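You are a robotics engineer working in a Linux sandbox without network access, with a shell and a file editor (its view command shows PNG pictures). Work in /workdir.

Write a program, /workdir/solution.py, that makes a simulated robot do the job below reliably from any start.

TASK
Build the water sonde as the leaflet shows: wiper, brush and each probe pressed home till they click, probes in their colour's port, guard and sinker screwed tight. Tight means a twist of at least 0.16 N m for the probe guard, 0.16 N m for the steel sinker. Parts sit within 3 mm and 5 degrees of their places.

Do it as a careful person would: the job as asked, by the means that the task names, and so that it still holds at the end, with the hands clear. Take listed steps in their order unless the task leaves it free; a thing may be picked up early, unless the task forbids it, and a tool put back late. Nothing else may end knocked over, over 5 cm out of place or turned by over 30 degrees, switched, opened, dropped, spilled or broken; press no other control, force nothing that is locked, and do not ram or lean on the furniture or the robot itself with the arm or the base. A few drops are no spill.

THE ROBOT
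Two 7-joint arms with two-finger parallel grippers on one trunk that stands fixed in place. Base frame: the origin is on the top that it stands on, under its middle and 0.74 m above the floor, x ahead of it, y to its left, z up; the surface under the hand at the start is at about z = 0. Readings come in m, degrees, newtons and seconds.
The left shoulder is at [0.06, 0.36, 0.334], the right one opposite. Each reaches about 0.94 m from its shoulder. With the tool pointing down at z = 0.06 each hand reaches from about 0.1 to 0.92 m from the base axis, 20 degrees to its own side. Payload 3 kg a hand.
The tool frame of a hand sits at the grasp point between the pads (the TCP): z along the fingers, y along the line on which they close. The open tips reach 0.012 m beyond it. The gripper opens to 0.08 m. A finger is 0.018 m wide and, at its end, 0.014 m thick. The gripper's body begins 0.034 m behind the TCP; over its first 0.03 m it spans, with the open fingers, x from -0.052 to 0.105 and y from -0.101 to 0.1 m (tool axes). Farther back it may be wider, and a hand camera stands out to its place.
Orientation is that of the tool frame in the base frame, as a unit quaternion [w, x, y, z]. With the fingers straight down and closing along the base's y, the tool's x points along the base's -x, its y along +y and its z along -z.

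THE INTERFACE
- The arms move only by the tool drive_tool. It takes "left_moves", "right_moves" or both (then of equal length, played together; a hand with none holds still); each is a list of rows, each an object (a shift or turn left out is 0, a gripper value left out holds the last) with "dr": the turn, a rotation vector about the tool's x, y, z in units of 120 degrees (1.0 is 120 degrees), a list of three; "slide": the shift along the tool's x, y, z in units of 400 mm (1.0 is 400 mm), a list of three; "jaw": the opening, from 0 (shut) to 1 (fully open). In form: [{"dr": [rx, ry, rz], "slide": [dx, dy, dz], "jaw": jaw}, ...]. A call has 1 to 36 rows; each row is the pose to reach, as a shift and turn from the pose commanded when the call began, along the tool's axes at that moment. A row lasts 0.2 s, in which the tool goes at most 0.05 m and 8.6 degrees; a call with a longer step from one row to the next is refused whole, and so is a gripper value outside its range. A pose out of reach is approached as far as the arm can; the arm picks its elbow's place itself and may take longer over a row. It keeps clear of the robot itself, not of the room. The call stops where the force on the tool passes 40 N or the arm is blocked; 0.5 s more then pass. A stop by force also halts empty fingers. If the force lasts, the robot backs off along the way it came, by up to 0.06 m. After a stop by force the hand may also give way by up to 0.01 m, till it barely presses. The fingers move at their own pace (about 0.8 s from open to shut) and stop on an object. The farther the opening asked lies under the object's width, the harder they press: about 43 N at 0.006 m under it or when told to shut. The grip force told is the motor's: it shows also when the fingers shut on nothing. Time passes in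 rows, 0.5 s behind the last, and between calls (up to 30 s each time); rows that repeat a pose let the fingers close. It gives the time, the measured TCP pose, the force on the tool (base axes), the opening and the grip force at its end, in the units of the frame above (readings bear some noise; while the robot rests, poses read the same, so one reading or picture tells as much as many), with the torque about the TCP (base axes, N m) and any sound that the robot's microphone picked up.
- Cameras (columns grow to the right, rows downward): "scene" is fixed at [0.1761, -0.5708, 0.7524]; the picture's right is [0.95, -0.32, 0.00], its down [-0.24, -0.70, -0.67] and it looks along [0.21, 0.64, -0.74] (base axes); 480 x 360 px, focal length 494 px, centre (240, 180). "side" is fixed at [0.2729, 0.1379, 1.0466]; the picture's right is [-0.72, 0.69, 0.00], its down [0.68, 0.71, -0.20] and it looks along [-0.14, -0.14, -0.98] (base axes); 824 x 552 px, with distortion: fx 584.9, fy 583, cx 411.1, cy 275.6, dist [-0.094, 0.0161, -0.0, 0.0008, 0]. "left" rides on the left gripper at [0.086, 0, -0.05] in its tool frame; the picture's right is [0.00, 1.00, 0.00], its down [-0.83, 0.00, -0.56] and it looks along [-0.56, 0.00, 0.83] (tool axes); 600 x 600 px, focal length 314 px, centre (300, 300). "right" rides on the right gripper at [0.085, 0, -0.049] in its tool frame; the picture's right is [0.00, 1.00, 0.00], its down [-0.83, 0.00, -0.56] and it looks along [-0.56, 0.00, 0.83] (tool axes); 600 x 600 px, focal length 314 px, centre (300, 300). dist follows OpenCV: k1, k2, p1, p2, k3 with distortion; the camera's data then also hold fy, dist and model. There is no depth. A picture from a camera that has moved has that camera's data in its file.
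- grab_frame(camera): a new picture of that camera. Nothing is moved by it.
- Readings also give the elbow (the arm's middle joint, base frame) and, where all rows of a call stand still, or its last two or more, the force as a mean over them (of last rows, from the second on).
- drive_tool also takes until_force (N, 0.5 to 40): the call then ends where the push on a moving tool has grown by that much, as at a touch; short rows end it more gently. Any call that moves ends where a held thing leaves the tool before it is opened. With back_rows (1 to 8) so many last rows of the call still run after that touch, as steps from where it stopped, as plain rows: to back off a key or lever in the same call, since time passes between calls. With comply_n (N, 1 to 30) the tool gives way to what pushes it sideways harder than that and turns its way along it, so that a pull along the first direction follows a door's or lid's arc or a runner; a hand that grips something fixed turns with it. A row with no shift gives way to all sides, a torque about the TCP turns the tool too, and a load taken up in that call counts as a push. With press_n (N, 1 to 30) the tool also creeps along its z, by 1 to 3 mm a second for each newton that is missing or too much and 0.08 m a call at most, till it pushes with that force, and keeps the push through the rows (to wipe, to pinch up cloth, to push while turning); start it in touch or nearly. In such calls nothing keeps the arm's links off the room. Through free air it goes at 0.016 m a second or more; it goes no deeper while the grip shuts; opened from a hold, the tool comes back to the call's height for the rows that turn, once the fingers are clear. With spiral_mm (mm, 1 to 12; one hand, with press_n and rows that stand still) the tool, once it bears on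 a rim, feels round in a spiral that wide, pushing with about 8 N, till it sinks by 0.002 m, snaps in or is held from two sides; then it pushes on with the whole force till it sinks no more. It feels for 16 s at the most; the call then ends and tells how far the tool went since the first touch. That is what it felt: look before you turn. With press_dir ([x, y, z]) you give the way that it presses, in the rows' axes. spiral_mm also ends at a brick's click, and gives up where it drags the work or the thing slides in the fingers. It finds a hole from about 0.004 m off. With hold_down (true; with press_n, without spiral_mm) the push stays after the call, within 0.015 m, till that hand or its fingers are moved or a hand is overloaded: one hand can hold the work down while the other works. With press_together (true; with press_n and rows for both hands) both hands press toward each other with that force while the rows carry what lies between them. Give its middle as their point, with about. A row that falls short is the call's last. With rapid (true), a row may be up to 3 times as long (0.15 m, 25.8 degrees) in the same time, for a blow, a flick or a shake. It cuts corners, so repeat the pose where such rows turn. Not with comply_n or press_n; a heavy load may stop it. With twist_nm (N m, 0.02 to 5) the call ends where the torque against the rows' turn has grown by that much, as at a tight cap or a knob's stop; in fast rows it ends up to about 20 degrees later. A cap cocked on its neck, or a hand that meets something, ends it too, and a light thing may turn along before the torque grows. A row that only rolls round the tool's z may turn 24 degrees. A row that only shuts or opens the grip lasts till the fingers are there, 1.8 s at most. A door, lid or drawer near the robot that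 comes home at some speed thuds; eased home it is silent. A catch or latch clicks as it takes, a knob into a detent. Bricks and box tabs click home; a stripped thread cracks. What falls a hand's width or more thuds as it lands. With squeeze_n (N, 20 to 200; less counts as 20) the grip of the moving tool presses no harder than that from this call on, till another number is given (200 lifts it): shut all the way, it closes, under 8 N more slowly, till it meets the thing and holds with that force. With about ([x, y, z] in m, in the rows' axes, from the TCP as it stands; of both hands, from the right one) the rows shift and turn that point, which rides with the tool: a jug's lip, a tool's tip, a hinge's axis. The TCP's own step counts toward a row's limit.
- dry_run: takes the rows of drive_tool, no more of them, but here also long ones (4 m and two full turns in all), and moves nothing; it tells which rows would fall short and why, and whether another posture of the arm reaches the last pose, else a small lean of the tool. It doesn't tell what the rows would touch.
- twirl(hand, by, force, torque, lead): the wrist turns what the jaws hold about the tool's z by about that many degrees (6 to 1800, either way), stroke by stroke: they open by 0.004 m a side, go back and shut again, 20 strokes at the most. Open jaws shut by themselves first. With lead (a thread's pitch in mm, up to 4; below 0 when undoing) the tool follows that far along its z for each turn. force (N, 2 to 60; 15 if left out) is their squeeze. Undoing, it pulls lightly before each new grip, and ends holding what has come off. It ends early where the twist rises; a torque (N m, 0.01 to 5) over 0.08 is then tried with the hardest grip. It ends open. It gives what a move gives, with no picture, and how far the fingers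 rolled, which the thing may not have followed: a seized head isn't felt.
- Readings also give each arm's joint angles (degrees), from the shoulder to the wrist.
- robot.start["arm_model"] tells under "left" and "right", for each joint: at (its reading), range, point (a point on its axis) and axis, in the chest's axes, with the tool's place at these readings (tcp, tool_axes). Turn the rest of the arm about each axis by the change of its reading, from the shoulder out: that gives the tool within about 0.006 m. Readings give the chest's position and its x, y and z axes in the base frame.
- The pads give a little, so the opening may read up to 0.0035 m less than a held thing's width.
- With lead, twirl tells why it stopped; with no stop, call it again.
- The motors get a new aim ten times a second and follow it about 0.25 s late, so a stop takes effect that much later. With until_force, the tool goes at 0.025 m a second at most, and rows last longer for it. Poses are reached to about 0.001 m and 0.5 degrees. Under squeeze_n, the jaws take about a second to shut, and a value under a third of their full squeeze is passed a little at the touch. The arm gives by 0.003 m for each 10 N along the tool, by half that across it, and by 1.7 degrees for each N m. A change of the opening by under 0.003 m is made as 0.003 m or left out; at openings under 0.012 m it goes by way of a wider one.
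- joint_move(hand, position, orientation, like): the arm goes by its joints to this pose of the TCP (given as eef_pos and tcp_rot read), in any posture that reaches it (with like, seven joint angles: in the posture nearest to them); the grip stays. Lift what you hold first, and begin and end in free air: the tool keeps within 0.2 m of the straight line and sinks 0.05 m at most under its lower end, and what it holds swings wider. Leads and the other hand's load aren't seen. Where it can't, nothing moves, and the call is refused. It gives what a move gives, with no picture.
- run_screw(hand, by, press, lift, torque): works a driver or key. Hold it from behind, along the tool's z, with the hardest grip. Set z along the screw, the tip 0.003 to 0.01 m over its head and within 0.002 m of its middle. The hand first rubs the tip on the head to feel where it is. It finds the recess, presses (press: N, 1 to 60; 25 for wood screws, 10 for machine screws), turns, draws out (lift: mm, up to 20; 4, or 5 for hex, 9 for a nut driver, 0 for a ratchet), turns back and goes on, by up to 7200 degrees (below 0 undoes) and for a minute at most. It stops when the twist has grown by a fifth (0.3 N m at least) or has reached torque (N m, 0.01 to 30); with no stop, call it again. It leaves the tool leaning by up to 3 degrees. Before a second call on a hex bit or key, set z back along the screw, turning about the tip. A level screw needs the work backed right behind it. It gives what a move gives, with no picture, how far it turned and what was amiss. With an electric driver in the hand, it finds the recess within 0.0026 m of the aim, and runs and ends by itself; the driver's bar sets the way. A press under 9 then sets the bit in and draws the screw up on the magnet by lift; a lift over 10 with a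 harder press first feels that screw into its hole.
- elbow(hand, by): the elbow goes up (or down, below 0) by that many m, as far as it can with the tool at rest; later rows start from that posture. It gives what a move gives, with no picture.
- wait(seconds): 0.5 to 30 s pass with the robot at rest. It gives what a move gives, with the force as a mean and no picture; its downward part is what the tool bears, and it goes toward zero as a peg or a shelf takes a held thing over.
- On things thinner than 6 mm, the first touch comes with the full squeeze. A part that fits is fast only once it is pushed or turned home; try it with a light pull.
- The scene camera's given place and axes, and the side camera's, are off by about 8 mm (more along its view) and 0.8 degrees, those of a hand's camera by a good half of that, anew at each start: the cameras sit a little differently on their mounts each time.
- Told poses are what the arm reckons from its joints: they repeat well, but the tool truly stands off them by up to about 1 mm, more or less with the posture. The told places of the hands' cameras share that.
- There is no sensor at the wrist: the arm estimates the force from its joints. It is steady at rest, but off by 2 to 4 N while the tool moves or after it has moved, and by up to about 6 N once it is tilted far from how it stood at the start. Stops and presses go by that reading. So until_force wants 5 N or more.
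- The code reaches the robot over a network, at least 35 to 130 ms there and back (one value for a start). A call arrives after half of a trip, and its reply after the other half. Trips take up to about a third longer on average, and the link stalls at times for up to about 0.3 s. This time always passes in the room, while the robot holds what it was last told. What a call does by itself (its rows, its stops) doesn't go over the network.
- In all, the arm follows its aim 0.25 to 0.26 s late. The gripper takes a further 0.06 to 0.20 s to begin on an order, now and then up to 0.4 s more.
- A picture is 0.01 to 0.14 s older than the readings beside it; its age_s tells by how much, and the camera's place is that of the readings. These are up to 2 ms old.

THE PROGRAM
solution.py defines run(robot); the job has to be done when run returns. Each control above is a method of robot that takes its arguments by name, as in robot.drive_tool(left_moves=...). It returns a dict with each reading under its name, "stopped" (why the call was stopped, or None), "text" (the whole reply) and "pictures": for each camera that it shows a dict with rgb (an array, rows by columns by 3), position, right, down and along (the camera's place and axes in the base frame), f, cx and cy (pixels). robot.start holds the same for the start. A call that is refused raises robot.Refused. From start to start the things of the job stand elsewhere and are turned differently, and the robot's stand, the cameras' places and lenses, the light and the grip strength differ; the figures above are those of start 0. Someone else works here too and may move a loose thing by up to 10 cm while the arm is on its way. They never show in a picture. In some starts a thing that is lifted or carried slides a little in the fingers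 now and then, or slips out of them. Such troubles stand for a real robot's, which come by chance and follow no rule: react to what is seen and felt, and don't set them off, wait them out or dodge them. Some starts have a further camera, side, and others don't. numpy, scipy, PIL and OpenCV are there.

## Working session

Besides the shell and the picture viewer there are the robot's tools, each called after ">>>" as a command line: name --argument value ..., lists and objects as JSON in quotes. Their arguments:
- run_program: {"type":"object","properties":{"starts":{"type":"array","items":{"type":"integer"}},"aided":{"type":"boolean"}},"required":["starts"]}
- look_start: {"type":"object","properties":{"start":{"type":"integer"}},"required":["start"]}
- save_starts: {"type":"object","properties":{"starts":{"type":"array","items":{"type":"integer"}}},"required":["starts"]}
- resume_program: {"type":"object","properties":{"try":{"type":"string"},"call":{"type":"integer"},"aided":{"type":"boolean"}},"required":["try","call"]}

Start 0 reads:
time: 0.0
left_eef_pos: [0.4727, 0.3528, 0.3412]
left_tcp_rot: [0.0, 0.0, 1.0, 0.0]
left_force: [0.0, 0.0, 0.0]
left_wrist_torque: [0.0, 0.0, 0.0]
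left_finger_gap: 0.08
left_grasp_force: 0.0
left_joint angles: [0.4, -24.0, 0.6, 142.1, 0.2, 61.9, 0.7]
left_elbow: [0.007, 0.3599, 0.6558]
right_eef_pos: [0.5695, -0.0378, 0.3528]
right_tcp_rot: [0.0, 0.0, 1.0, 0.0]
right_force: [0.0, 0.0, 0.0]
right_wrist_torque: [0.0, 0.0, 0.0]
right_finger_gap: 0.08
right_grasp_force: 0.1
right_joint angles: [27.6, 8.7, 5.0, 104.4, -0.8, 67.0, 32.8]
right_elbow: [0.1711, -0.2941, 0.6338]
chest position: [0.0001, 0.0001, 0.334]
chest axes: [[1.0, 0.0, 0.0], [0.0, 1.0, 0.0], [0.0, 0.0, 1.0]]
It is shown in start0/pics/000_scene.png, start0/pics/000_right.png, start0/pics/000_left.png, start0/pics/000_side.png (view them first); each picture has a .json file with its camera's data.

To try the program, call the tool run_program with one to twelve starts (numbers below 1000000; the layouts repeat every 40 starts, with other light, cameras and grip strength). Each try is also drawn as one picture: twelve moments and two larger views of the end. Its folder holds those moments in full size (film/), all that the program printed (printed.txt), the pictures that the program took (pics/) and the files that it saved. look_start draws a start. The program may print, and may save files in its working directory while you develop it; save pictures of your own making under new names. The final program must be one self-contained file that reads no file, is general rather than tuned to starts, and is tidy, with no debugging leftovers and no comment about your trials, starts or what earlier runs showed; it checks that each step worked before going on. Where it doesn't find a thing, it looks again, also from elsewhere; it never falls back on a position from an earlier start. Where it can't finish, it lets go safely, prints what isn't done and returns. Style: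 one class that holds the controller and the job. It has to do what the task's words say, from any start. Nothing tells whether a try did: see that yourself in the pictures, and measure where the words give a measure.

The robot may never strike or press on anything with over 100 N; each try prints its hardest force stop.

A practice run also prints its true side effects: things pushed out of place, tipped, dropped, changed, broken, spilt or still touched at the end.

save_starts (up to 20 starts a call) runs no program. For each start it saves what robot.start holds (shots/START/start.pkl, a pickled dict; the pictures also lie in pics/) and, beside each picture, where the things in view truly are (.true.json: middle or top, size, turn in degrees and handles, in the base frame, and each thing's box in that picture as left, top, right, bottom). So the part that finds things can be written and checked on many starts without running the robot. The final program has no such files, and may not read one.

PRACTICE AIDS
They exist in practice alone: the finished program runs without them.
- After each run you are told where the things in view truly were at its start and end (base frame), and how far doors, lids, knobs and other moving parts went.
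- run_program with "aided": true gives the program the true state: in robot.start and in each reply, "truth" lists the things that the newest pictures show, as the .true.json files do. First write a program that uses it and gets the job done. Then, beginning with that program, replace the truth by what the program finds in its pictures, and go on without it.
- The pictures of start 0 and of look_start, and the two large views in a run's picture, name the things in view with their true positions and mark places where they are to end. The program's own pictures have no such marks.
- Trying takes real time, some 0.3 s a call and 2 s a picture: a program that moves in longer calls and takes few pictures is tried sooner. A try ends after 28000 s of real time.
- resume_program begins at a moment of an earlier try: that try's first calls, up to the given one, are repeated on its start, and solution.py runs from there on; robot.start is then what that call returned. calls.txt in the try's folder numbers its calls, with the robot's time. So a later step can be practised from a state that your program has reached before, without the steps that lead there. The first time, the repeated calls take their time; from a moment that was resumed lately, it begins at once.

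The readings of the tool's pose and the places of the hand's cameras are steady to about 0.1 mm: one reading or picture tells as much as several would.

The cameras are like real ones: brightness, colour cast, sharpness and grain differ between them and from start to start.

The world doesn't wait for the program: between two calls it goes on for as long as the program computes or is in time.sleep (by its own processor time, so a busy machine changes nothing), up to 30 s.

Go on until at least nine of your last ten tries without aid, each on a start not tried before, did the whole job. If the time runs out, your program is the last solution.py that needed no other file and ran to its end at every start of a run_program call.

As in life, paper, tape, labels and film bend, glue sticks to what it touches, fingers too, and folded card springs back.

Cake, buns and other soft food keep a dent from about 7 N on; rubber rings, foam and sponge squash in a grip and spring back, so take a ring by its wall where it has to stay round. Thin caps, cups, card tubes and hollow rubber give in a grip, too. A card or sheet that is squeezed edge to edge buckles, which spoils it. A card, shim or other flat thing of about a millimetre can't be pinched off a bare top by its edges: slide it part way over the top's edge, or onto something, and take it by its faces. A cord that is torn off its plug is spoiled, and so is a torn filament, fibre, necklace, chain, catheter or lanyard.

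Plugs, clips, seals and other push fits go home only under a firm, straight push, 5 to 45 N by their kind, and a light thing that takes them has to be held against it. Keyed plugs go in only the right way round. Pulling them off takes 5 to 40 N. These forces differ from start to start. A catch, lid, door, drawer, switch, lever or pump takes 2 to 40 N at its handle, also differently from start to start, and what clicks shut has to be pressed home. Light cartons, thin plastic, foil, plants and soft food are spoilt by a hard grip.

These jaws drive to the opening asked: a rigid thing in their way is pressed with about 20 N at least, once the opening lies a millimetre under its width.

```bash
cd /workdir; ls -laR . | head -50; cat start0/pics/*.json; nproc; free -g; python3 -c "import cv2, scipy, numpy; print(cv2.__version__, scipy.__version__, numpy.__version__)"
```

```text
.:
total 16
drwxr-xr-x  4 agent agent 4096 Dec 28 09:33 .
drwxr-xr-x 22 root  root  4096 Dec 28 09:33 ..
drwxr-xr-x  2 agent agent 4096 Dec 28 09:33 pics
drwxr-xr-x  3 agent agent 4096 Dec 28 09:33 start0

./pics:
total 8
drwxr-xr-x 2 agent agent 4096 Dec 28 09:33 .
drwxr-xr-x 4 agent agent 4096 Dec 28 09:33 ..

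./start0:
total 12
drwxr-xr-x 3 agent agent 4096 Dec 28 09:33 .
drwxr-xr-x 4 agent agent 4096 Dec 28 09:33 ..
drwxr-xr-x 2 agent agent 4096 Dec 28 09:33 pics

./start0/pics:
total 1680
drwxr-xr-x 2 agent agent   4096 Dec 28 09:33 .
drwxr-xr-x 3 agent agent   4096 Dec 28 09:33 ..
-rw-r--r-- 1 agent agent    194 Jan  1  1970 000_left.json
-rw-r--r-- 1 agent agent 402964 Jan  1  1970 000_left.png
-rw-r--r-- 1 agent agent    196 Jan  1  1970 000_right.json
-rw-r--r-- 1 agent agent 463156 Jan  1  1970 000_right.png
-rw-r--r-- 1 agent agent    196 Jan  1  1970 000_scene.json
-rw-r--r-- 1 agent agent 291553 Jan  1  1970 000_scene.png
-rw-r--r-- 1 agent agent    271 Jan  1  1970 000_side.json
-rw-r--r-- 1 agent agent 527172 Jan  1  1970 000_side.png
{"position": [0.3857, 0.3523, 0.3914], "right": [0.0001, 1.0, -0.0002], "down": [0.8272, 0.0001, 0.562], "along": [0.562, -0.0002, -0.8272], "f": 313.8, "cx": 300.0, "cy": 300.0, "age_s": 0.026}{"position": [0.4848, -0.0376, 0.4018], "right": [-0.0011, 1.0, 0.0001], "down": [0.8274, 0.0009, 0.5617], "along": [0.5617, 0.0006, -0.8274], "f": 313.8, "cx": 300.0, "cy": 300.0, "age_s": 0.043}{"position": [0.1761, -0.5708, 0.7524], "right": [0.9483, -0.3174, 0.0], "down": [-0.2356, -0.704, -0.67], "along": [0.2126, 0.6353, -0.7424], "f": 494.5, "cx": 240.0, "cy": 180.0, "age_s": 0.031}{"position": [0.2729, 0.1379, 1.0466], "right": [-0.7198, 0.6942, 0.0], "down": [0.6807, 0.7058, -0.196], "along": [-0.1361, -0.1411, -0.9806], "f": 584.9, "cx": 411.1, "cy": 275.6, "fy": 583.0, "dist": [-0.094, 0.0161, -0.0, 0.0008, 0], "model": "radial", "age_s": 0.04}2
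               total        used        free      shared  buff/cache   available
Mem:               3           0           3           0           0           3
Swap:              0           0           0
4.12.0 1.16.1 2.3.5
```

View /workdir/start0/pics/000_scene.png

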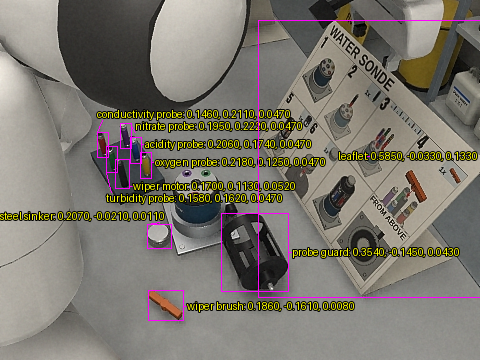

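View /workdir/start0/pics/000_right.png

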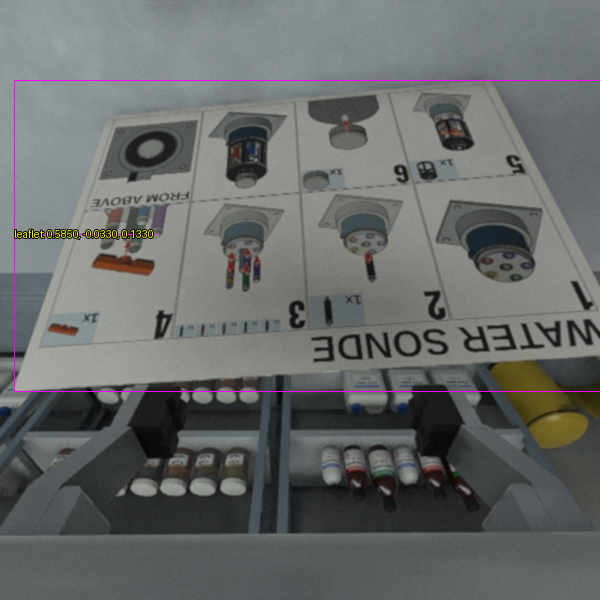

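View /workdir/start0/pics/000_left.png

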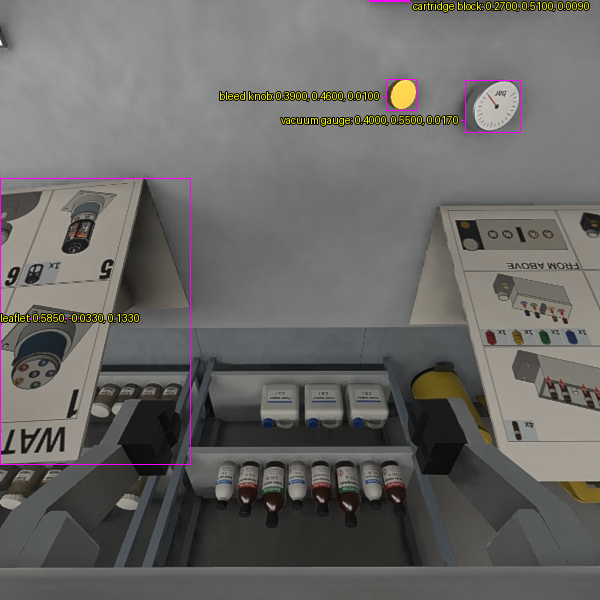

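View /workdir/start0/pics/000_side.png

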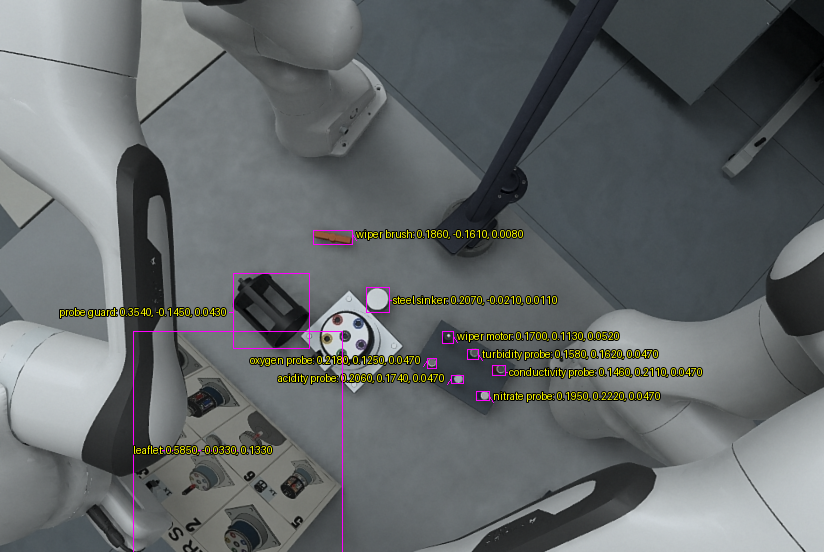

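>>> save_starts --starts '[0,1,2,3,4,5,6,7,8,9,10,11,12,13,14,15,16,17,18,19]'

```text
shots/0: start.pkl, pics/000_scene.true.json, pics/000_right.true.json, pics/000_left.true.json, pics/000_side.true.json
shots/1: start.pkl, pics/000_scene.true.json, pics/000_right.true.json, pics/000_left.true.json, pics/000_side.true.json
shots/2: start.pkl, pics/000_scene.true.json, pics/000_right.true.json, pics/000_left.true.json, pics/000_side.true.json
shots/3: start.pkl, pics/000_scene.true.json, pics/000_right.true.json, pics/000_left.true.json, pics/000_side.true.json
shots/4: start.pkl, pics/000_scene.true.json, pics/000_right.true.json, pics/000_left.true.json, pics/000_side.true.json
shots/5: start.pkl, pics/000_scene.true.json, pics/000_right.true.json, pics/000_left.true.json, pics/000_side.true.json
shots/6: start.pkl, pics/000_scene.true.json, pics/000_right.true.json, pics/000_left.true.json, pics/000_side.true.json
shots/7: start.pkl, pics/000_scene.true.json, pics/000_right.true.json, pics/000_left.true.json, pics/000_side.true.json
shots/8: start.pkl, pics/000_scene.true.json, pics/000_right.true.json, pics/000_left.true.json, pics/000_side.true.json
shots/9: start.pkl, pics/000_scene.true.json, pics/000_right.true.json, pics/000_left.true.json, pics/000_side.true.json
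shots/10: start.pkl, pics/000_scene.true.json, pics/000_right.true.json, pics/000_left.true.json, pics/000_side.true.json
shots/11: start.pkl, pics/000_scene.true.json, pics/000_right.true.json, pics/000_left.true.json, pics/000_side.true.json
shots/12: start.pkl, pics/000_scene.true.json, pics/000_right.true.json, pics/000_left.true.json, pics/000_side.true.json
shots/13: start.pkl, pics/000_scene.true.json, pics/000_right.true.json, pics/000_left.true.json, pics/000_side.true.json
shots/14: start.pkl, pics/000_scene.true.json, pics/000_right.true.json, pics/000_left.true.json, pics/000_side.true.json
shots/15: start.pkl, pics/000_scene.true.json, pics/000_right.true.json, pics/000_left.true.json, pics/000_side.true.json
shots/16: start.pkl, pics/000_scene.true.json, pics/000_right.true.json, pics/000_left.true.json, pics/000_side.true.json
shots/17: start.pkl, pics/000_scene.true.json, pics/000_right.true.json, pics/000_left.true.json, pics/000_side.true.json
shots/18: start.pkl, pics/000_scene.true.json, pics/000_right.true.json, pics/000_left.true.json, pics/000_side.true.json
shots/19: start.pkl, pics/000_scene.true.json, pics/000_right.true.json, pics/000_left.true.json, pics/000_side.true.json
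```

>>> look_start --start 1

```text
time: 0.0
left_eef_pos: [0.4629, 0.2249, 0.307]
left_tcp_rot: [0.0, 0.0, 1.0, 0.001]
left_force: [0.0, 0.0, 0.0]
left_wrist_torque: [0.0, 0.0, 0.0]
left_finger_gap: 0.08
left_grasp_force: 0.1
left_joint angles: [52.8, -23.2, -32.8, 143.0, -14.7, 57.7, 30.1]
left_elbow: [0.059, 0.4351, 0.6521]
right_eef_pos: [0.4775, -0.1928, 0.3246]
right_tcp_rot: [0.0, 0.0, 1.0, 0.0]
right_force: [0.0, 0.0, 0.0]
right_wrist_torque: [0.0, 0.0, 0.0]
right_finger_gap: 0.08
right_grasp_force: 0.1
right_joint angles: [6.2, -16.9, 14.9, 137.5, 5.0, 58.9, 17.9]
right_elbow: [0.0421, -0.3409, 0.6599]
chest position: [0.0001, -0.0, 0.3341]
chest axes: [[1.0, 0.0, 0.0], [0.0, 1.0, 0.0], [0.0, 0.0, 1.0]]
pictures: runs/002_start1/pics/000_scene.png, runs/002_start1/pics/000_right.png, runs/002_start1/pics/000_left.png, runs/002_start1/pics/000_side.png
```

>>> save_starts --starts '[20,21,22,23,24,25,26,27,28,29,30,31,32,33,34,35,36,37,38,39]'

```text
shots/20: start.pkl, pics/000_scene.true.json, pics/000_right.true.json, pics/000_left.true.json, pics/000_side.true.json
shots/21: start.pkl, pics/000_scene.true.json, pics/000_right.true.json, pics/000_left.true.json, pics/000_side.true.json
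shots/22: start.pkl, pics/000_scene.true.json, pics/000_right.true.json, pics/000_left.true.json, pics/000_side.true.json
shots/23: start.pkl, pics/000_scene.true.json, pics/000_right.true.json, pics/000_left.true.json, pics/000_side.true.json
shots/24: start.pkl, pics/000_scene.true.json, pics/000_right.true.json, pics/000_left.true.json, pics/000_side.true.json
shots/25: start.pkl, pics/000_scene.true.json, pics/000_right.true.json, pics/000_left.true.json, pics/000_side.true.json
shots/26: start.pkl, pics/000_scene.true.json, pics/000_right.true.json, pics/000_left.true.json, pics/000_side.true.json
shots/27: start.pkl, pics/000_scene.true.json, pics/000_right.true.json, pics/000_left.true.json, pics/000_side.true.json
shots/28: start.pkl, pics/000_scene.true.json, pics/000_right.true.json, pics/000_left.true.json, pics/000_side.true.json
shots/29: start.pkl, pics/000_scene.true.json, pics/000_right.true.json, pics/000_left.true.json, pics/000_side.true.json
shots/30: start.pkl, pics/000_scene.true.json, pics/000_right.true.json, pics/000_left.true.json, pics/000_side.true.json
shots/31: start.pkl, pics/000_scene.true.json, pics/000_right.true.json, pics/000_left.true.json, pics/000_side.true.json
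shots/32: start.pkl, pics/000_scene.true.json, pics/000_right.true.json, pics/000_left.true.json, pics/000_side.true.json
shots/33: start.pkl, pics/000_scene.true.json, pics/000_right.true.json, pics/000_left.true.json, pics/000_side.true.json
shots/34: start.pkl, pics/000_scene.true.json, pics/000_right.true.json, pics/000_left.true.json, pics/000_side.true.json
shots/35: start.pkl, pics/000_scene.true.json, pics/000_right.true.json, pics/000_left.true.json, pics/000_side.true.json
shots/36: start.pkl, pics/000_scene.true.json, pics/000_right.true.json, pics/000_left.true.json, pics/000_side.true.json
shots/37: start.pkl, pics/000_scene.true.json, pics/000_right.true.json, pics/000_left.true.json, pics/000_side.true.json
shots/38: start.pkl, pics/000_scene.true.json, pics/000_right.true.json, pics/000_left.true.json, pics/000_side.true.json
shots/39: start.pkl, pics/000_scene.true.json, pics/000_right.true.json, pics/000_left.true.json, pics/000_side.true.json
```

```bash
cd /workdir; cat shots/0/pics/000_scene.true.json; echo; cat shots/0/pics/000_side.true.json; echo; python3 -c "
import pickle
d=pickle.load(open('shots/0/start.pkl','rb'))
for k,v in d.items():
    if k=='pictures':
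        for c,p in v.items(): print(c,{kk:(vv if kk!='rgb' else vv.shape) for kk,vv in p.items()})
    else: print(k,v)
"
```

```text
{"time_s": 0.0, "things": [{"name": "wiper motor", "centre": [0.17, 0.113, 0.052], "size": [0.015, 0.015, 0.084], "yaw": -76.0, "tilt": 0, "foot_top_z": [0.01, 0.094], "box": [115, 159, 129, 188]}, {"name": "acidity probe", "centre": [0.206, 0.174, 0.047], "size": [0.014, 0.014, 0.074], "yaw": -76.0, "tilt": 0, "foot_top_z": [0.01, 0.084], "box": [130, 137, 141, 163]}, {"name": "conductivity probe", "centre": [0.146, 0.211, 0.047], "size": [0.014, 0.014, 0.074], "yaw": -76.0, "tilt": 0, "foot_top_z": [0.01, 0.084], "box": [97, 132, 108, 157]}, {"name": "oxygen probe", "centre": [0.218, 0.125, 0.047], "size": [0.014, 0.014, 0.074], "yaw": -76.0, "tilt": 0, "foot_top_z": [0.01, 0.084], "box": [140, 152, 151, 178]}, {"name": "turbidity probe", "centre": [0.158, 0.162, 0.047], "size": [0.014, 0.014, 0.074], "yaw": -76.0, "tilt": 0, "foot_top_z": [0.01, 0.084], "box": [106, 146, 117, 172]}, {"name": "nitrate probe", "centre": [0.195, 0.222, 0.047], "size": [0.014, 0.014, 0.074], "yaw": -76.0, "tilt": 0, "foot_top_z": [0.01, 0.084], "box": [120, 123, 131, 148]}, {"name": "wiper brush", "centre": [0.186, -0.161, 0.008], "size": [0.068, 0.015, 0.015], "yaw": 125.0, "tilt": 0, "foot_top_z": [0.0, 0.015], "box": [148, 290, 183, 320]}, {"name": "probe guard", "centre": [0.354, -0.145, 0.043], "size": [0.085, 0.085, 0.131], "yaw": -6.0, "tilt": 90, "foot_top_z": [0.0, 0.085], "box": [221, 213, 288, 291]}, {"name": "steel sinker", "centre": [0.207, -0.021, 0.011], "size": [0.042, 0.042, 0.022], "yaw": 79.0, "tilt": 0, "foot_top_z": [0.0, 0.022], "box": [147, 224, 171, 248]}, {"name": "leaflet", "centre": [0.585, -0.033, 0.133], "size": [0.42, 0.193, 0.265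], "yaw": -85.0, "tilt": 0, "foot_top_z": [0.0, 0.265], "box": [258, 20, 480, 297]}, {"name": "bleed knob", "centre": [0.39, 0.46, 0.01], "size": [0.026, 0.026, 0.019], "yaw": -90.0, "tilt": 0, "foot_top_z": [0.0, 0.019]}, {"name": "vacuum gauge", "centre": [0.4, 0.55, 0.017], "size": [0.044, 0.044, 0.033], "yaw": -90.0, "tilt": 0, "foot_top_z": [0.0, 0.033]}, {"name": "cartridge block", "centre": [0.27, 0.51, 0.009], "size": [0.18, 0.095, 0.018], "yaw": -90.0, "tilt": 0, "foot_top_z": [0.0, 0.018]}]}
{"time_s": 0.0, "things": [{"name": "wiper motor", "centre": [0.17, 0.113, 0.052], "size": [0.015, 0.015, 0.084], "yaw": -76.0, "tilt": 0, "foot_top_z": [0.01, 0.094], "box": [442, 331, 453, 343]}, {"name": "acidity probe", "centre": [0.206, 0.174, 0.047], "size": [0.014, 0.014, 0.074], "yaw": -76.0, "tilt": 0, "foot_top_z": [0.01, 0.084], "box": [451, 375, 463, 383]}, {"name": "conductivity probe", "centre": [0.146, 0.211, 0.047], "size": [0.014, 0.014, 0.074], "yaw": -76.0, "tilt": 0, "foot_top_z": [0.01, 0.084], "box": [492, 365, 505, 375]}, {"name": "oxygen probe", "centre": [0.218, 0.125, 0.047], "size": [0.014, 0.014, 0.074], "yaw": -76.0, "tilt": 0, "foot_top_z": [0.01, 0.084], "box": [427, 358, 436, 368]}, {"name": "turbidity probe", "centre": [0.158, 0.162, 0.047], "size": [0.014, 0.014, 0.074], "yaw": -76.0, "tilt": 0, "foot_top_z": [0.01, 0.084], "box": [467, 349, 478, 359]}, {"name": "nitrate probe", "centre": [0.195, 0.222, 0.047], "size": [0.014, 0.014, 0.074], "yaw": -76.0, "tilt": 0, "foot_top_z": [0.01, 0.084], "box": [476, 391, 489, 400]}, {"name": "wiper brush", "centre": [0.186, -0.161, 0.008], "size": [0.068, 0.015, 0.015], "yaw": 125.0, "tilt": 0, "foot_top_z": [0.0, 0.015], "box": [313, 230, 352, 244]}, {"name": "probe guard", "centre": [0.354, -0.145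, 0.043], "size": [0.085, 0.085, 0.131], "yaw": -6.0, "tilt": 90, "foot_top_z": [0.0, 0.085], "box": [233, 273, 309, 348]}, {"name": "steel sinker", "centre": [0.207, -0.021, 0.011], "size": [0.042, 0.042, 0.022], "yaw": 79.0, "tilt": 0, "foot_top_z": [0.0, 0.022], "box": [366, 287, 389, 312]}, {"name": "leaflet", "centre": [0.585, -0.033, 0.133], "size": [0.42, 0.193, 0.265], "yaw": -85.0, "tilt": 0, "foot_top_z": [0.0, 0.265], "box": [133, 331, 342, 568]}, {"name": "bleed knob", "centre": [0.39, 0.46, 0.01], "size": [0.026, 0.026, 0.019], "yaw": -90.0, "tilt": 0, "foot_top_z": [0.0, 0.019]}, {"name": "vacuum gauge", "centre": [0.4, 0.55, 0.017], "size": [0.044, 0.044, 0.033], "yaw": -90.0, "tilt": 0, "foot_top_z": [0.0, 0.033]}, {"name": "cartridge block", "centre": [0.27, 0.51, 0.009], "size": [0.18, 0.095, 0.018], "yaw": -90.0, "tilt": 0, "foot_top_z": [0.0, 0.018]}]}
stopped None
text time: 0.0
left_eef_pos: [0.4727, 0.3528, 0.3412]
left_tcp_rot: [0.0, 0.0, 1.0, 0.0]
left_force: [0.0, 0.0, 0.0]
left_wrist_torque: [0.0, 0.0, 0.0]
left_finger_gap: 0.08
left_grasp_force: 0.0
left_joint angles: [0.4, -24.0, 0.6, 142.1, 0.2, 61.9, 0.7]
left_elbow: [0.007, 0.3599, 0.6558]
right_eef_pos: [0.5695, -0.0378, 0.3528]
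right_tcp_rot: [0.0, 0.0, 1.0, 0.0]
right_force: [0.0, 0.0, 0.0]
right_wrist_torque: [0.0, 0.0, 0.0]
right_finger_gap: 0.08
right_grasp_force: 0.1
right_joint angles: [27.6, 8.7, 5.0, 104.4, -0.8, 67.0, 32.8]
right_elbow: [0.1711, -0.2941, 0.6338]
chest position: [0.0001, 0.0001, 0.334]
chest axes: [[1.0, 0.0, 0.0], [0.0, 1.0, 0.0], [0.0, 0.0, 1.0]]
time 0.0
left_eef_pos [0.4727, 0.3528, 0.3412]
left_tcp_rot [0.0, 0.0, 1.0, 0.0]
left_force [0.0, 0.0, 0.0]
left_wrist_torque [0.0, 0.0, 0.0]
left_finger_gap 0.08
left_grasp_force 0.0
left_joint angles [0.4, -24.0, 0.6, 142.1, 0.2, 61.9, 0.7]
left_elbow [0.007, 0.3599, 0.6558]
right_eef_pos [0.5695, -0.0378, 0.3528]
right_tcp_rot [0.0, 0.0, 1.0, 0.0]
right_force [0.0, 0.0, 0.0]
right_wrist_torque [0.0, 0.0, 0.0]
right_finger_gap 0.08
right_grasp_force 0.1
right_joint angles [27.6, 8.7, 5.0, 104.4, -0.8, 67.0, 32.8]
right_elbow [0.1711, -0.2941, 0.6338]
chest position [0.0001, 0.0001, 0.334]
chest axes [[1.0, 0.0, 0.0], [0.0, 1.0, 0.0], [0.0, 0.0, 1.0]]
scene {'position': array([ 0.1761, -0.5708,  0.7524]), 'right': array([ 0.9483, -0.3174,  0.    ]), 'down': array([-0.2356, -0.704 , -0.67  ]), 'along': array([ 0.2126,  0.6353, -0.7424]), 'f': 494.5, 'cx': 240.0, 'cy': 180.0, 'age_s': 0.031, 'rgb': (360, 480, 3)}
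right {'position': array([ 0.4848, -0.0376,  0.4018]), 'right': array([-1.1e-03,  1.0e+00,  1.0e-04]), 'down': array([0.8274, 0.0009, 0.5617]), 'along': array([ 5.617e-01,  6.000e-04, -8.274e-01]), 'f': 313.8, 'cx': 300.0, 'cy': 300.0, 'age_s': 0.043, 'rgb': (600, 600, 3)}
left {'position': array([0.3857, 0.3523, 0.3914]), 'right': array([ 1.e-04,  1.e+00, -2.e-04]), 'down': array([8.272e-01, 1.000e-04, 5.620e-01]), 'along': array([ 5.620e-01, -2.000e-04, -8.272e-01]), 'f': 313.8, 'cx': 300.0, 'cy': 300.0, 'age_s': 0.026, 'rgb': (600, 600, 3)}
side {'position': array([0.2729, 0.1379, 1.0466]), 'right': array([-0.7198,  0.6942,  0.    ]), 'down': array([ 0.6807,  0.7058, -0.196 ]), 'along': array([-0.1361, -0.1411, -0.9806]), 'f': 584.9, 'cx': 411.1, 'cy': 275.6, 'fy': 583.0, 'dist': array([-0.094 ,  0.0161, -0.    ,  0.0008,  0.    ]), 'model': 'radial', 'age_s': 0.04, 'rgb': (552, 824, 3)}
arm_model {'left': {'at': [0.39, -23.97, 0.56, 142.07, 0.23, 61.88, 0.74], 'range': [[-164.0, 164.0], [-99.0, 99.0], [-164.0, 164.0], [6.0, 174.0], [-164.0, 164.0], [-33.0, 179.0], [-209.0, 119.0]], 'point': [[0.06, 0.36, 0.0], [0.06, 0.36, 0.0], [-0.0684, 0.3609, 0.2888], [0.007, 0.3596, 0.3223], [0.3846, 0.3541, 0.2142], [0.3846, 0.3541, 0.2142], [0.4726, 0.3529, 0.1072]], 'axis': [[0.0, 0.0, -1.0], [0.0068, 1.0, 0.0], [0.4062, -0.0028, -0.9138], [0.0157, 0.9999, 0.0039], [-0.882, 0.012, 0.4711], [0.0138, 0.9999, 0.0004], [-0.0003, -0.0004, 1.0]], 'slides': [False, False, False, False, False, False, False], 'tcp': [0.4726, 0.3529, 0.0072], 'tool_axes': [[-1.0, 0.0008, -0.0003], [0.0008, 1.0, 0.0004], [0.0003, 0.0004, -1.0]]}, 'right': {'at': [27.57, 8.68, 5.03, 104.38, -0.8, 66.98, 32.84], 'range': [[-164.0, 164.0], [-99.0, 99.0], [-164.0, 164.0], [6.0, 174.0], [-164.0, 164.0], [-33.0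, 179.0], [-209.0, 119.0]], 'point': [[0.06, -0.36, 0.0], [0.06, -0.36, 0.0], [0.1023, -0.3379, 0.3124], [0.1709, -0.2939, 0.3], [0.4955, -0.0856, 0.2257], [0.4955, -0.0856, 0.2257], [0.5694, -0.0378, 0.1187]], 'axis': [[0.0, 0.0, 1.0], [-0.4629, 0.8864, 0.0], [0.1338, 0.0699, 0.9885], [-0.538, 0.8429, 0.0132], [0.773, 0.4995, -0.3911], [-0.5426, 0.84, 0.0004], [-0.0003, 0.0004, -1.0]], 'slides': [False, False, False, False, False, False, False], 'tcp': [0.5694, -0.0377, 0.0187], 'tool_axes': [[-1.0, -0.0004, 0.0003], [-0.0004, 1.0, 0.0004], [-0.0003, 0.0004, -1.0]]}}
```

View /workdir/runs/002_start1/pics/000_scene.png

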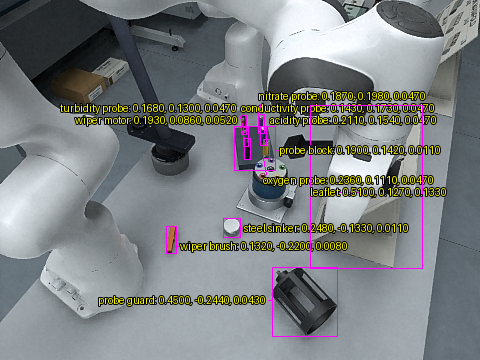

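View /workdir/runs/002_start1/pics/000_side.png

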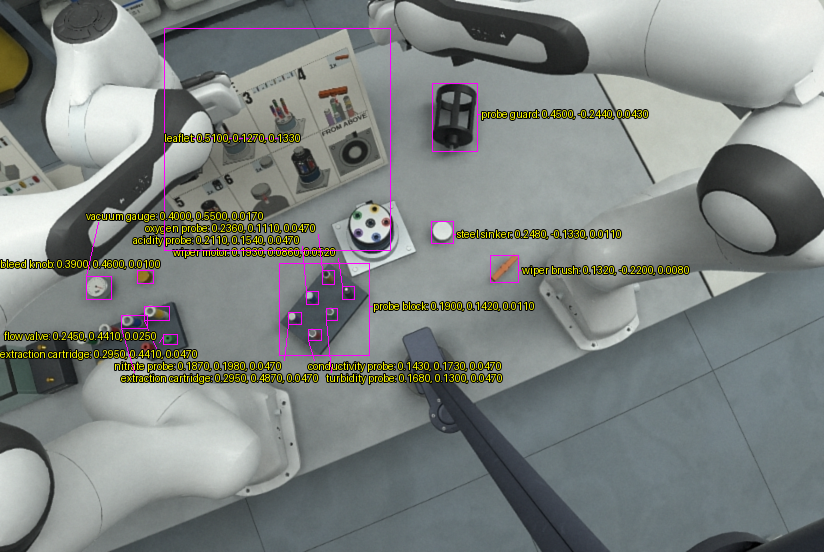

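```bash
cd /workdir; cat > tab.py <<'E'
import json,glob,pickle
import numpy as np
for s in range(40):
    th={}
    for f in glob.glob(f'shots/{s}/pics/*.true.json'):
        for t in json.load(open(f))['things']: th[t['name']]=t
    d=pickle.load(open(f'shots/{s}/start.pkl','rb'))
    print(s, 'L',d['left_eef_pos'],'R',d['right_eef_pos'], list(d['pictures']), d['pictures']['scene']['position'])
    print('    ', '; '.join(f"{n.split()[-1] if 'probe' not in n.split()[-1] else n.split()[0][:4]} {t['centre'][0]:.3f},{t['centre'][1]:.3f},{t['centre'][2]:.3f} y{t['yaw']:.0f} t{t['tilt']}" for n,t in sorted(th.items()) if n in ('wiper motor','wiper brush','probe guard','steel sinker','leaflet','probe block','sonde')))
names=set()
for f in glob.glob(f'shots/*/pics/*.true.json'):
    for t in json.load(open(f))['things']: names.add((t['name'],tuple(t['size'])))
for n in sorted(names): print(n)
E
python3 tab.py
```

```text
0 L [0.4727, 0.3528, 0.3412] R [0.5695, -0.0378, 0.3528] ['scene', 'right', 'left', 'side'] [ 0.1761 -0.5708  0.7524]
     leaflet 0.585,-0.033,0.133 y-85 t0; guard 0.354,-0.145,0.043 y-6 t90; sinker 0.207,-0.021,0.011 y79 t0; brush 0.186,-0.161,0.008 y125 t0; motor 0.170,0.113,0.052 y-76 t0
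1 L [0.4629, 0.2249, 0.307] R [0.4775, -0.1928, 0.3246] ['scene', 'right', 'left', 'side'] [ 0.4862 -0.613   0.8097]
     leaflet 0.510,0.127,0.133 y-86 t0; block 0.190,0.142,0.011 y-60 t0; guard 0.450,-0.244,0.043 y-127 t90; sinker 0.248,-0.133,0.011 y33 t0; brush 0.132,-0.220,0.008 y-68 t0; motor 0.193,0.086,0.052 y-60 t0
2 L [0.5547, 0.0762, 0.3452] R [0.5116, -0.4474, 0.3551] ['scene', 'right', 'left', 'side'] [ 0.9829 -0.1836  0.6741]
     leaflet 0.598,-0.118,0.133 y-90 t0; guard 0.453,-0.049,0.043 y28 t90; sinker 0.285,-0.263,0.011 y-150 t0; brush 0.367,-0.378,0.008 y-130 t0; motor 0.134,0.088,0.052 y-112 t0
3 L [0.4747, 0.2699, 0.3201] R [0.6185, -0.2298, 0.3916] ['scene', 'right', 'left', 'side'] [ 0.0709 -0.6972  0.6859]
     leaflet 0.605,-0.030,0.133 y-88 t0; block 0.278,0.160,0.011 y-56 t0; guard 0.310,-0.117,0.043 y71 t90; sinker 0.418,-0.256,0.011 y-75 t0; brush 0.411,-0.022,0.008 y171 t0; motor 0.285,0.105,0.052 y-56 t0
4 L [0.4592, 0.2934, 0.3462] R [0.5443, -0.2102, 0.319] ['scene', 'right', 'left', 'side'] [0.0675 0.7298 0.6096]
     leaflet 0.511,0.035,0.133 y-97 t0; block 0.288,0.239,0.011 y-88 t0; guard 0.185,-0.171,0.043 y20 t90; sinker 0.376,-0.227,0.011 y84 t0; brush 0.292,-0.291,0.008 y155 t0; motor 0.265,0.188,0.052 y-88 t0
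5 L [0.5222, 0.316, 0.3895] R [0.5564, -0.0649, 0.3093] ['scene', 'right', 'left', 'side'] [ 0.4828 -0.5353  0.8572]
     leaflet 0.552,0.097,0.133 y-85 t0; guard 0.239,-0.182,0.043 y-26 t90; sinker 0.419,-0.259,0.011 y99 t0; brush 0.385,0.193,0.008 y69 t0; motor 0.220,0.108,0.052 y-72 t0
6 L [0.6215, 0.2816, 0.3226] R [0.617, -0.2336, 0.3375] ['scene', 'right', 'left', 'side'] [-0.1098 -0.0323  0.8774]
     leaflet 0.527,0.017,0.133 y-99 t0; guard 0.223,-0.332,0.043 y-3 t90; sinker 0.135,-0.025,0.011 y33 t0; brush 0.323,-0.185,0.008 y162 t0; motor 0.259,0.100,0.052 y-110 t0
7 L [0.5987, 0.2467, 0.3752] R [0.5041, -0.2967, 0.3885] ['scene', 'right', 'left', 'side'] [-0.2457  0.3784  0.8884]
     leaflet 0.577,-0.067,0.133 y-85 t0; guard 0.413,-0.393,0.043 y-99 t90; sinker 0.199,-0.170,0.011 y120 t0; brush 0.333,0.088,0.008 y81 t0; motor 0.171,-0.014,0.052 y-67 t0
8 L [0.5087, 0.344, 0.2961] R [0.5564, -0.0621, 0.3401] ['scene', 'right', 'left', 'side'] [ 0.3009 -0.6294  0.7705]
     leaflet 0.541,0.047,0.133 y-88 t0; guard 0.144,-0.006,0.043 y-147 t90; sinker 0.493,-0.222,0.011 y-131 t0; brush 0.327,-0.225,0.008 y-29 t0; motor 0.199,0.227,0.052 y-120 t0
9 L [0.5216, -0.0175, 0.3731] R [0.3754, -0.4422, 0.3739] ['scene', 'right', 'left', 'side'] [ 0.0391 -1.1355  0.6885]
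     leaflet 0.604,-0.550,0.133 y-90 t0; block 0.279,-0.349,0.011 y-74 t0; guard 0.403,-0.688,0.043 y-82 t90; sinker 0.248,-0.694,0.011 y115 t0; brush 0.383,-0.382,0.008 y-70 t0; motor 0.269,-0.404,0.052 y-74 t0
10 L [0.4274, 0.4096, 0.3575] R [0.4825, -0.0494, 0.3583] ['scene', 'right', 'left', 'side'] [ 1.2332 -0.2627  0.9419]
     leaflet 0.483,0.201,0.133 y-80 t0; guard 0.318,-0.115,0.043 y161 t90; sinker 0.193,-0.217,0.011 y64 t0; brush 0.480,-0.291,0.008 y-146 t0; motor 0.177,0.249,0.052 y-120 t0
11 L [0.5087, 0.4785, 0.3813] R [0.4825, -0.0493, 0.3738] ['scene', 'right', 'left', 'side'] [0.2689 0.7253 0.8738]
     leaflet 0.604,0.740,0.133 y-90 t0; guard 0.216,-0.179,0.043 y156 t90; sinker 0.483,-0.193,0.011 y-15 t0; brush 0.440,0.070,0.008 y-120 t0; motor 0.335,0.214,0.052 y-114 t0
12 L [0.5159, 0.4564, 0.3454] R [0.5854, 0.0074, 0.3092] ['scene', 'right', 'left', 'side'] [0.7315 0.4393 0.902 ]
     leaflet 0.562,0.137,0.133 y-81 t0; guard 0.367,-0.187,0.043 y121 t90; sinker 0.215,-0.268,0.011 y-81 t0; brush 0.381,-0.021,0.008 y0 t0; motor 0.233,0.211,0.052 y-92 t0
13 L [0.4997, 0.45, 0.3313] R [0.5148, -0.107, 0.3408] ['scene', 'right', 'left', 'side'] [-0.338  -0.2541  0.8687]
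     leaflet 0.604,0.740,0.133 y-90 t0; guard 0.171,-0.215,0.043 y-23 t90; sinker 0.198,-0.026,0.011 y47 t0; brush 0.372,-0.103,0.008 y94 t0; motor 0.151,0.118,0.052 y-118 t0
14 L [0.5507, -0.0985, 0.3125] R [0.4292, -0.5171, 0.3355] ['scene', 'right', 'left', 'side'] [-0.0545 -0.9674  0.7697]
     leaflet 0.604,0.190,0.133 y-90 t0; block 0.334,-0.356,0.011 y-100 t0; guard 0.231,-0.670,0.043 y52 t90; sinker 0.413,-0.667,0.011 y-64 t0; brush 0.433,-0.386,0.008 y67 t0; motor 0.301,-0.401,0.052 y-100 t0
15 L [0.498, 0.4511, 0.3199] R [0.6431, 0.0128, 0.3413] ['scene', 'right', 'left', 'side'] [ 0.7177 -0.3988  0.7802]
     leaflet 0.609,0.013,0.133 y-89 t0; guard 0.238,-0.190,0.043 y122 t90; sinker 0.441,-0.195,0.011 y169 t0; brush 0.422,0.165,0.008 y-144 t0; motor 0.160,0.164,0.052 y-109 t0
16 L [0.5571, 0.4191, 0.2875] R [0.5678, -0.0588, 0.3471] ['scene', 'right', 'left', 'side'] [ 0.1674 -0.6849  0.6159]
     leaflet 0.604,0.740,0.133 y-90 t0; guard 0.320,-0.170,0.043 y40 t90; sinker 0.195,-0.246,0.011 y168 t0; brush 0.414,0.053,0.008 y-155 t0; motor 0.371,0.162,0.052 y-74 t0
17 L [0.5039, 0.1968, 0.3751] R [0.5601, -0.2156, 0.3356] ['scene', 'right', 'left', 'side'] [ 0.3021 -0.7222  0.644 ]
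     leaflet 0.511,0.105,0.133 y-76 t0; block 0.249,0.194,0.011 y-68 t0; guard 0.218,-0.135,0.043 y-52 t90; sinker 0.526,-0.181,0.011 y99 t0; brush 0.414,-0.239,0.008 y-171 t0; motor 0.245,0.138,0.052 y-68 t0
18 L [0.4525, 0.2996, 0.3364] R [0.563, -0.1101, 0.3481] ['scene', 'right', 'left', 'side'] [ 0.5293 -0.4631  0.8411]
     leaflet 0.589,-0.005,0.133 y-89 t0; block 0.273,0.240,0.011 y-102 t0; guard 0.254,-0.135,0.043 y-65 t90; sinker 0.364,-0.272,0.011 y-179 t0; brush 0.400,0.022,0.008 y126 t0; motor 0.238,0.196,0.052 y-102 t0
19 L [0.4777, 0.357, 0.3334] R [0.5908, -0.1103, 0.379] ['scene', 'right', 'left', 'side'] [0.1878 0.7107 0.7279]
     leaflet 0.552,0.103,0.133 y-82 t0; guard 0.142,-0.094,0.043 y-85 t90; sinker 0.423,-0.287,0.011 y-17 t0; brush 0.174,0.080,0.008 y34 t0; motor 0.271,0.109,0.052 y-93 t0
20 L [0.6172, 0.2386, 0.3444] R [0.5373, -0.2725, 0.3004] ['scene', 'right', 'left', 'side'] [-0.1272  0.3343  0.8854]
     leaflet 0.561,0.007,0.133 y-83 t0; guard 0.571,-0.336,0.043 y142 t90; sinker 0.292,-0.229,0.011 y87 t0; brush 0.397,-0.261,0.008 y-26 t0; motor 0.241,0.125,0.052 y-126 t0
21 L [0.5567, 0.4101, 0.3164] R [0.5375, -0.0313, 0.2998] ['scene', 'right', 'left', 'side'] [ 0.0774 -0.6498  0.6253]
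     leaflet 0.604,0.740,0.133 y-90 t0; guard 0.435,-0.070,0.043 y21 t90; sinker 0.456,-0.208,0.011 y104 t0; brush 0.434,0.142,0.008 y25 t0; motor 0.285,0.148,0.052 y-79 t0
22 L [0.5906, 0.3172, 0.3777] R [0.5014, -0.1213, 0.363] ['scene', 'right', 'left', 'side'] [ 0.0024 -0.5888  0.7339]
     leaflet 0.604,-0.038,0.133 y-91 t0; block 0.404,0.126,0.011 y-93 t0; guard 0.394,-0.123,0.043 y-1 t90; sinker 0.231,-0.128,0.011 y1 t0; brush 0.208,-0.013,0.008 y107 t0; motor 0.377,0.077,0.052 y-93 t0
23 L [0.6025, 0.3114, 0.3597] R [0.6437, -0.1581, 0.3686] ['scene', 'right', 'left', 'side'] [ 0.5856 -0.5396  0.8067]
     leaflet 0.549,0.018,0.133 y-92 t0; guard 0.111,-0.169,0.043 y135 t90; sinker 0.361,-0.181,0.011 y40 t0; brush 0.352,-0.053,0.008 y61 t0; motor 0.252,0.100,0.052 y-69 t0
24 L [0.5642, 0.3963, 0.3671] R [0.4791, -0.0742, 0.363] ['scene', 'right', 'left', 'side'] [-0.2329 -0.3043  0.8294]
     leaflet 0.604,0.740,0.133 y-90 t0; guard 0.193,0.096,0.043 y92 t90; sinker 0.310,-0.096,0.011 y133 t0; brush 0.520,-0.253,0.008 y133 t0; motor 0.305,0.205,0.052 y-81 t0
25 L [0.5905, 0.2155, 0.3452] R [0.6061, -0.1746, 0.381] ['scene', 'right', 'left', 'side'] [ 0.6872 -0.5722  0.7568]
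     leaflet 0.597,-0.080,0.133 y-87 t0; guard 0.182,-0.124,0.043 y-1 t90; sinker 0.424,0.028,0.011 y-122 t0; brush 0.364,-0.272,0.008 y126 t0; motor 0.227,0.093,0.052 y-89 t0
26 L [0.4521, 0.3305, 0.3025] R [0.6232, -0.039, 0.3476] ['scene', 'right', 'left', 'side'] [ 0.7457 -0.4493  0.696 ]
     leaflet 0.515,-0.113,0.133 y-94 t0; guard 0.188,-0.020,0.043 y-1 t90; sinker 0.196,-0.226,0.011 y65 t0; brush 0.453,0.176,0.008 y37 t0; motor 0.184,0.095,0.052 y-84 t0
27 L [0.6742, 0.1676, 0.3905] R [0.5545, -0.2652, 0.3835] ['scene', 'right', 'left', 'side'] [ 0.4782 -0.7089  0.8822]
     leaflet 0.610,0.007,0.133 y-89 t0; guard 0.428,-0.189,0.043 y-13 t90; sinker 0.356,-0.345,0.011 y-132 t0; brush 0.268,-0.197,0.008 y-61 t0; motor 0.162,0.091,0.052 y-71 t0
28 L [0.602, 0.3392, 0.3445] R [0.524, -0.1099, 0.3927] ['scene', 'right', 'left', 'side'] [1.0006 0.0297 0.7757]
     leaflet 0.604,0.018,0.133 y-91 t0; guard 0.376,-0.124,0.043 y-69 t90; sinker 0.137,-0.178,0.011 y67 t0; brush 0.455,-0.288,0.008 y87 t0; motor 0.159,0.217,0.052 y-127 t0
29 L [0.5754, 0.3337, 0.3761] R [0.5573, -0.1635, 0.3072] ['scene', 'right', 'left', 'side'] [ 0.5316 -0.9916  1.0667]
     leaflet 0.604,0.640,0.133 y-90 t0; guard 0.296,-0.352,0.043 y-57 t90; sinker 0.127,-0.088,0.011 y-85 t0; brush 0.395,-0.026,0.008 y-74 t0; motor 0.223,0.043,0.052 y-122 t0
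30 L [0.6248, 0.3034, 0.3466] R [0.6162, -0.139, 0.3915] ['scene', 'right', 'left', 'side'] [ 0.3404 -0.727   0.771 ]
     leaflet 0.612,0.012,0.133 y-89 t0; guard 0.405,0.152,0.043 y68 t90; sinker 0.182,-0.283,0.011 y-18 t0; brush 0.302,-0.155,0.008 y18 t0; motor 0.190,0.165,0.052 y-113 t0
31 L [0.4892, 0.3307, 0.3141] R [0.6067, -0.1646, 0.2906] ['scene', 'right', 'left', 'side'] [ 0.2592 -0.7062  0.7519]
     leaflet 0.591,-0.041,0.133 y-87 t0; guard 0.337,-0.351,0.043 y-104 t90; sinker 0.155,-0.140,0.011 y174 t0; brush 0.307,-0.119,0.008 y176 t0; motor 0.236,0.126,0.052 y-91 t0
32 L [0.4728, 0.4774, 0.2876] R [0.5207, -0.0295, 0.3426] ['scene', 'right', 'left', 'side'] [ 0.5728 -0.5839  0.6561]
     leaflet 0.589,-0.092,0.133 y-93 t0; guard 0.406,0.013,0.043 y7 t90; sinker 0.358,-0.231,0.011 y-78 t0; brush 0.345,0.248,0.008 y-163 t0; motor 0.203,0.107,0.052 y-87 t0
33 L [0.4843, 0.0311, 0.3734] R [0.4747, -0.4027, 0.3192] ['scene', 'right', 'left', 'side'] [-0.1959  0.3438  0.905 ]
     leaflet 0.494,0.028,0.133 y-88 t0; guard 0.269,-0.240,0.043 y130 t90; sinker 0.470,-0.389,0.011 y-104 t0; brush 0.371,-0.271,0.008 y-91 t0; motor 0.160,0.065,0.052 y-58 t0
34 L [0.5548, 0.2859, 0.3705] R [0.6049, -0.1787, 0.3749] ['scene', 'right', 'left', 'side'] [0.2471 0.6292 0.8126]
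     leaflet 0.604,0.000,0.133 y-90 t0; guard 0.411,0.096,0.043 y169 t90; sinker 0.267,-0.165,0.011 y-50 t0; brush 0.357,-0.264,0.008 y-75 t0; motor 0.228,0.147,0.052 y-67 t0
35 L [0.5887, 0.3614, 0.3122] R [0.6403, -0.177, 0.3676] ['scene', 'right', 'left', 'side'] [ 0.5983 -0.6216  0.8116]
     leaflet 0.604,0.740,0.133 y-90 t0; guard 0.100,-0.180,0.043 y-43 t90; sinker 0.394,-0.118,0.011 y-128 t0; brush 0.433,-0.334,0.008 y50 t0; motor 0.227,0.158,0.052 y-96 t0
36 L [0.5322, 0.2902, 0.3781] R [0.5447, -0.2085, 0.3694] ['scene', 'right', 'left', 'side'] [ 0.2219 -0.6696  0.7882]
     leaflet 0.548,0.087,0.133 y-83 t0; block 0.307,0.164,0.011 y-73 t0; guard 0.333,-0.171,0.043 y30 t90; sinker 0.168,-0.235,0.011 y74 t0; brush 0.120,-0.090,0.008 y-138 t0; motor 0.298,0.109,0.052 y-73 t0
37 L [0.5083, 0.339, 0.3657] R [0.5773, -0.1339, 0.2894] ['scene', 'right', 'left', 'side'] [0.3953 0.6455 0.7745]
     leaflet 0.579,0.010,0.133 y-86 t0; block 0.324,0.166,0.011 y-117 t0; guard 0.203,-0.124,0.043 y144 t90; sinker 0.322,-0.217,0.011 y-80 t0; brush 0.391,-0.090,0.008 y145 t0; motor 0.279,0.132,0.052 y-117 t0
38 L [0.4954, 0.4824, 0.3702] R [0.5937, 0.0222, 0.338] ['scene', 'right', 'left', 'side'] [0.0576 0.7588 0.7989]
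     leaflet 0.599,0.091,0.133 y-90 t0; guard 0.400,-0.039,0.043 y139 t90; sinker 0.284,-0.083,0.011 y86 t0; brush 0.255,-0.292,0.008 y54 t0; motor 0.205,0.270,0.052 y-125 t0
39 L [0.4987, 0.2761, 0.3566] R [0.5853, -0.1628, 0.3315] ['scene', 'right', 'left', 'side'] [ 0.1163 -1.1165  0.8149]
     leaflet 0.588,0.025,0.133 y-92 t0; guard 0.264,-0.183,0.043 y58 t90; sinker 0.371,-0.345,0.011 y135 t0; brush 0.394,0.117,0.008 y-108 t0; motor 0.163,0.103,0.052 y-73 t0
('acidity probe', (0.014, 0.014, 0.074))
('bleed knob', (0.026, 0.026, 0.019))
('cartridge block', (0.18, 0.095, 0.018))
('conductivity probe', (0.014, 0.014, 0.074))
('extraction cartridge', (0.021, 0.021, 0.075))
('flow valve', (0.017, 0.017, 0.031))
('leaflet', (0.42, 0.193, 0.265))
('nitrate probe', (0.014, 0.014, 0.074))
('oxygen probe', (0.014, 0.014, 0.074))
('probe block', (0.15, 0.1, 0.022))
('probe guard', (0.085, 0.085, 0.131))
('steel sinker', (0.042, 0.042, 0.022))
('turbidity probe', (0.014, 0.014, 0.074))
('vacuum gauge', (0.044, 0.044, 0.033))
('wiper brush', (0.068, 0.015, 0.015))
('wiper motor', (0.015, 0.015, 0.084))
```

```bash
cd /workdir; cat > mont.py <<'E'
import sys,pickle,numpy as np,cv2
def mont(ims,cols,out):
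    h=max(i.shape[0] for i in ims);w=max(i.shape[1] for i in ims)
    rows=(len(ims)+cols-1)//cols
    M=np.zeros((rows*h,cols*w,3),np.uint8)
    for k,i in enumerate(ims): M[k//cols*h:k//cols*h+i.shape[0],k%cols*w:k%cols*w+i.shape[1]]=i
    cv2.imwrite(out,M[...,::-1])
if __name__=='__main__':
    cam=sys.argv[1]; ss=[int(x) for x in sys.argv[3:]]
    ims=[]
    for s in ss:
        im=pickle.load(open(f'shots/{s}/start.pkl','rb'))['pictures'][cam]['rgb'].copy()
        cv2.putText(im,str(s),(5,25),0,0.9,(255,255,0),2); ims.append(im)
    mont(ims,int(sys.argv[2]),'/tmp/m.png')
E
python3 mont.py scene 4 $(seq 0 11); cp /tmp/m.png /tmp/m1.png; python3 mont.py side 2 2 3 9 14 ; cp /tmp/m.png /tmp/m2.png
```

```text
(no output)
```

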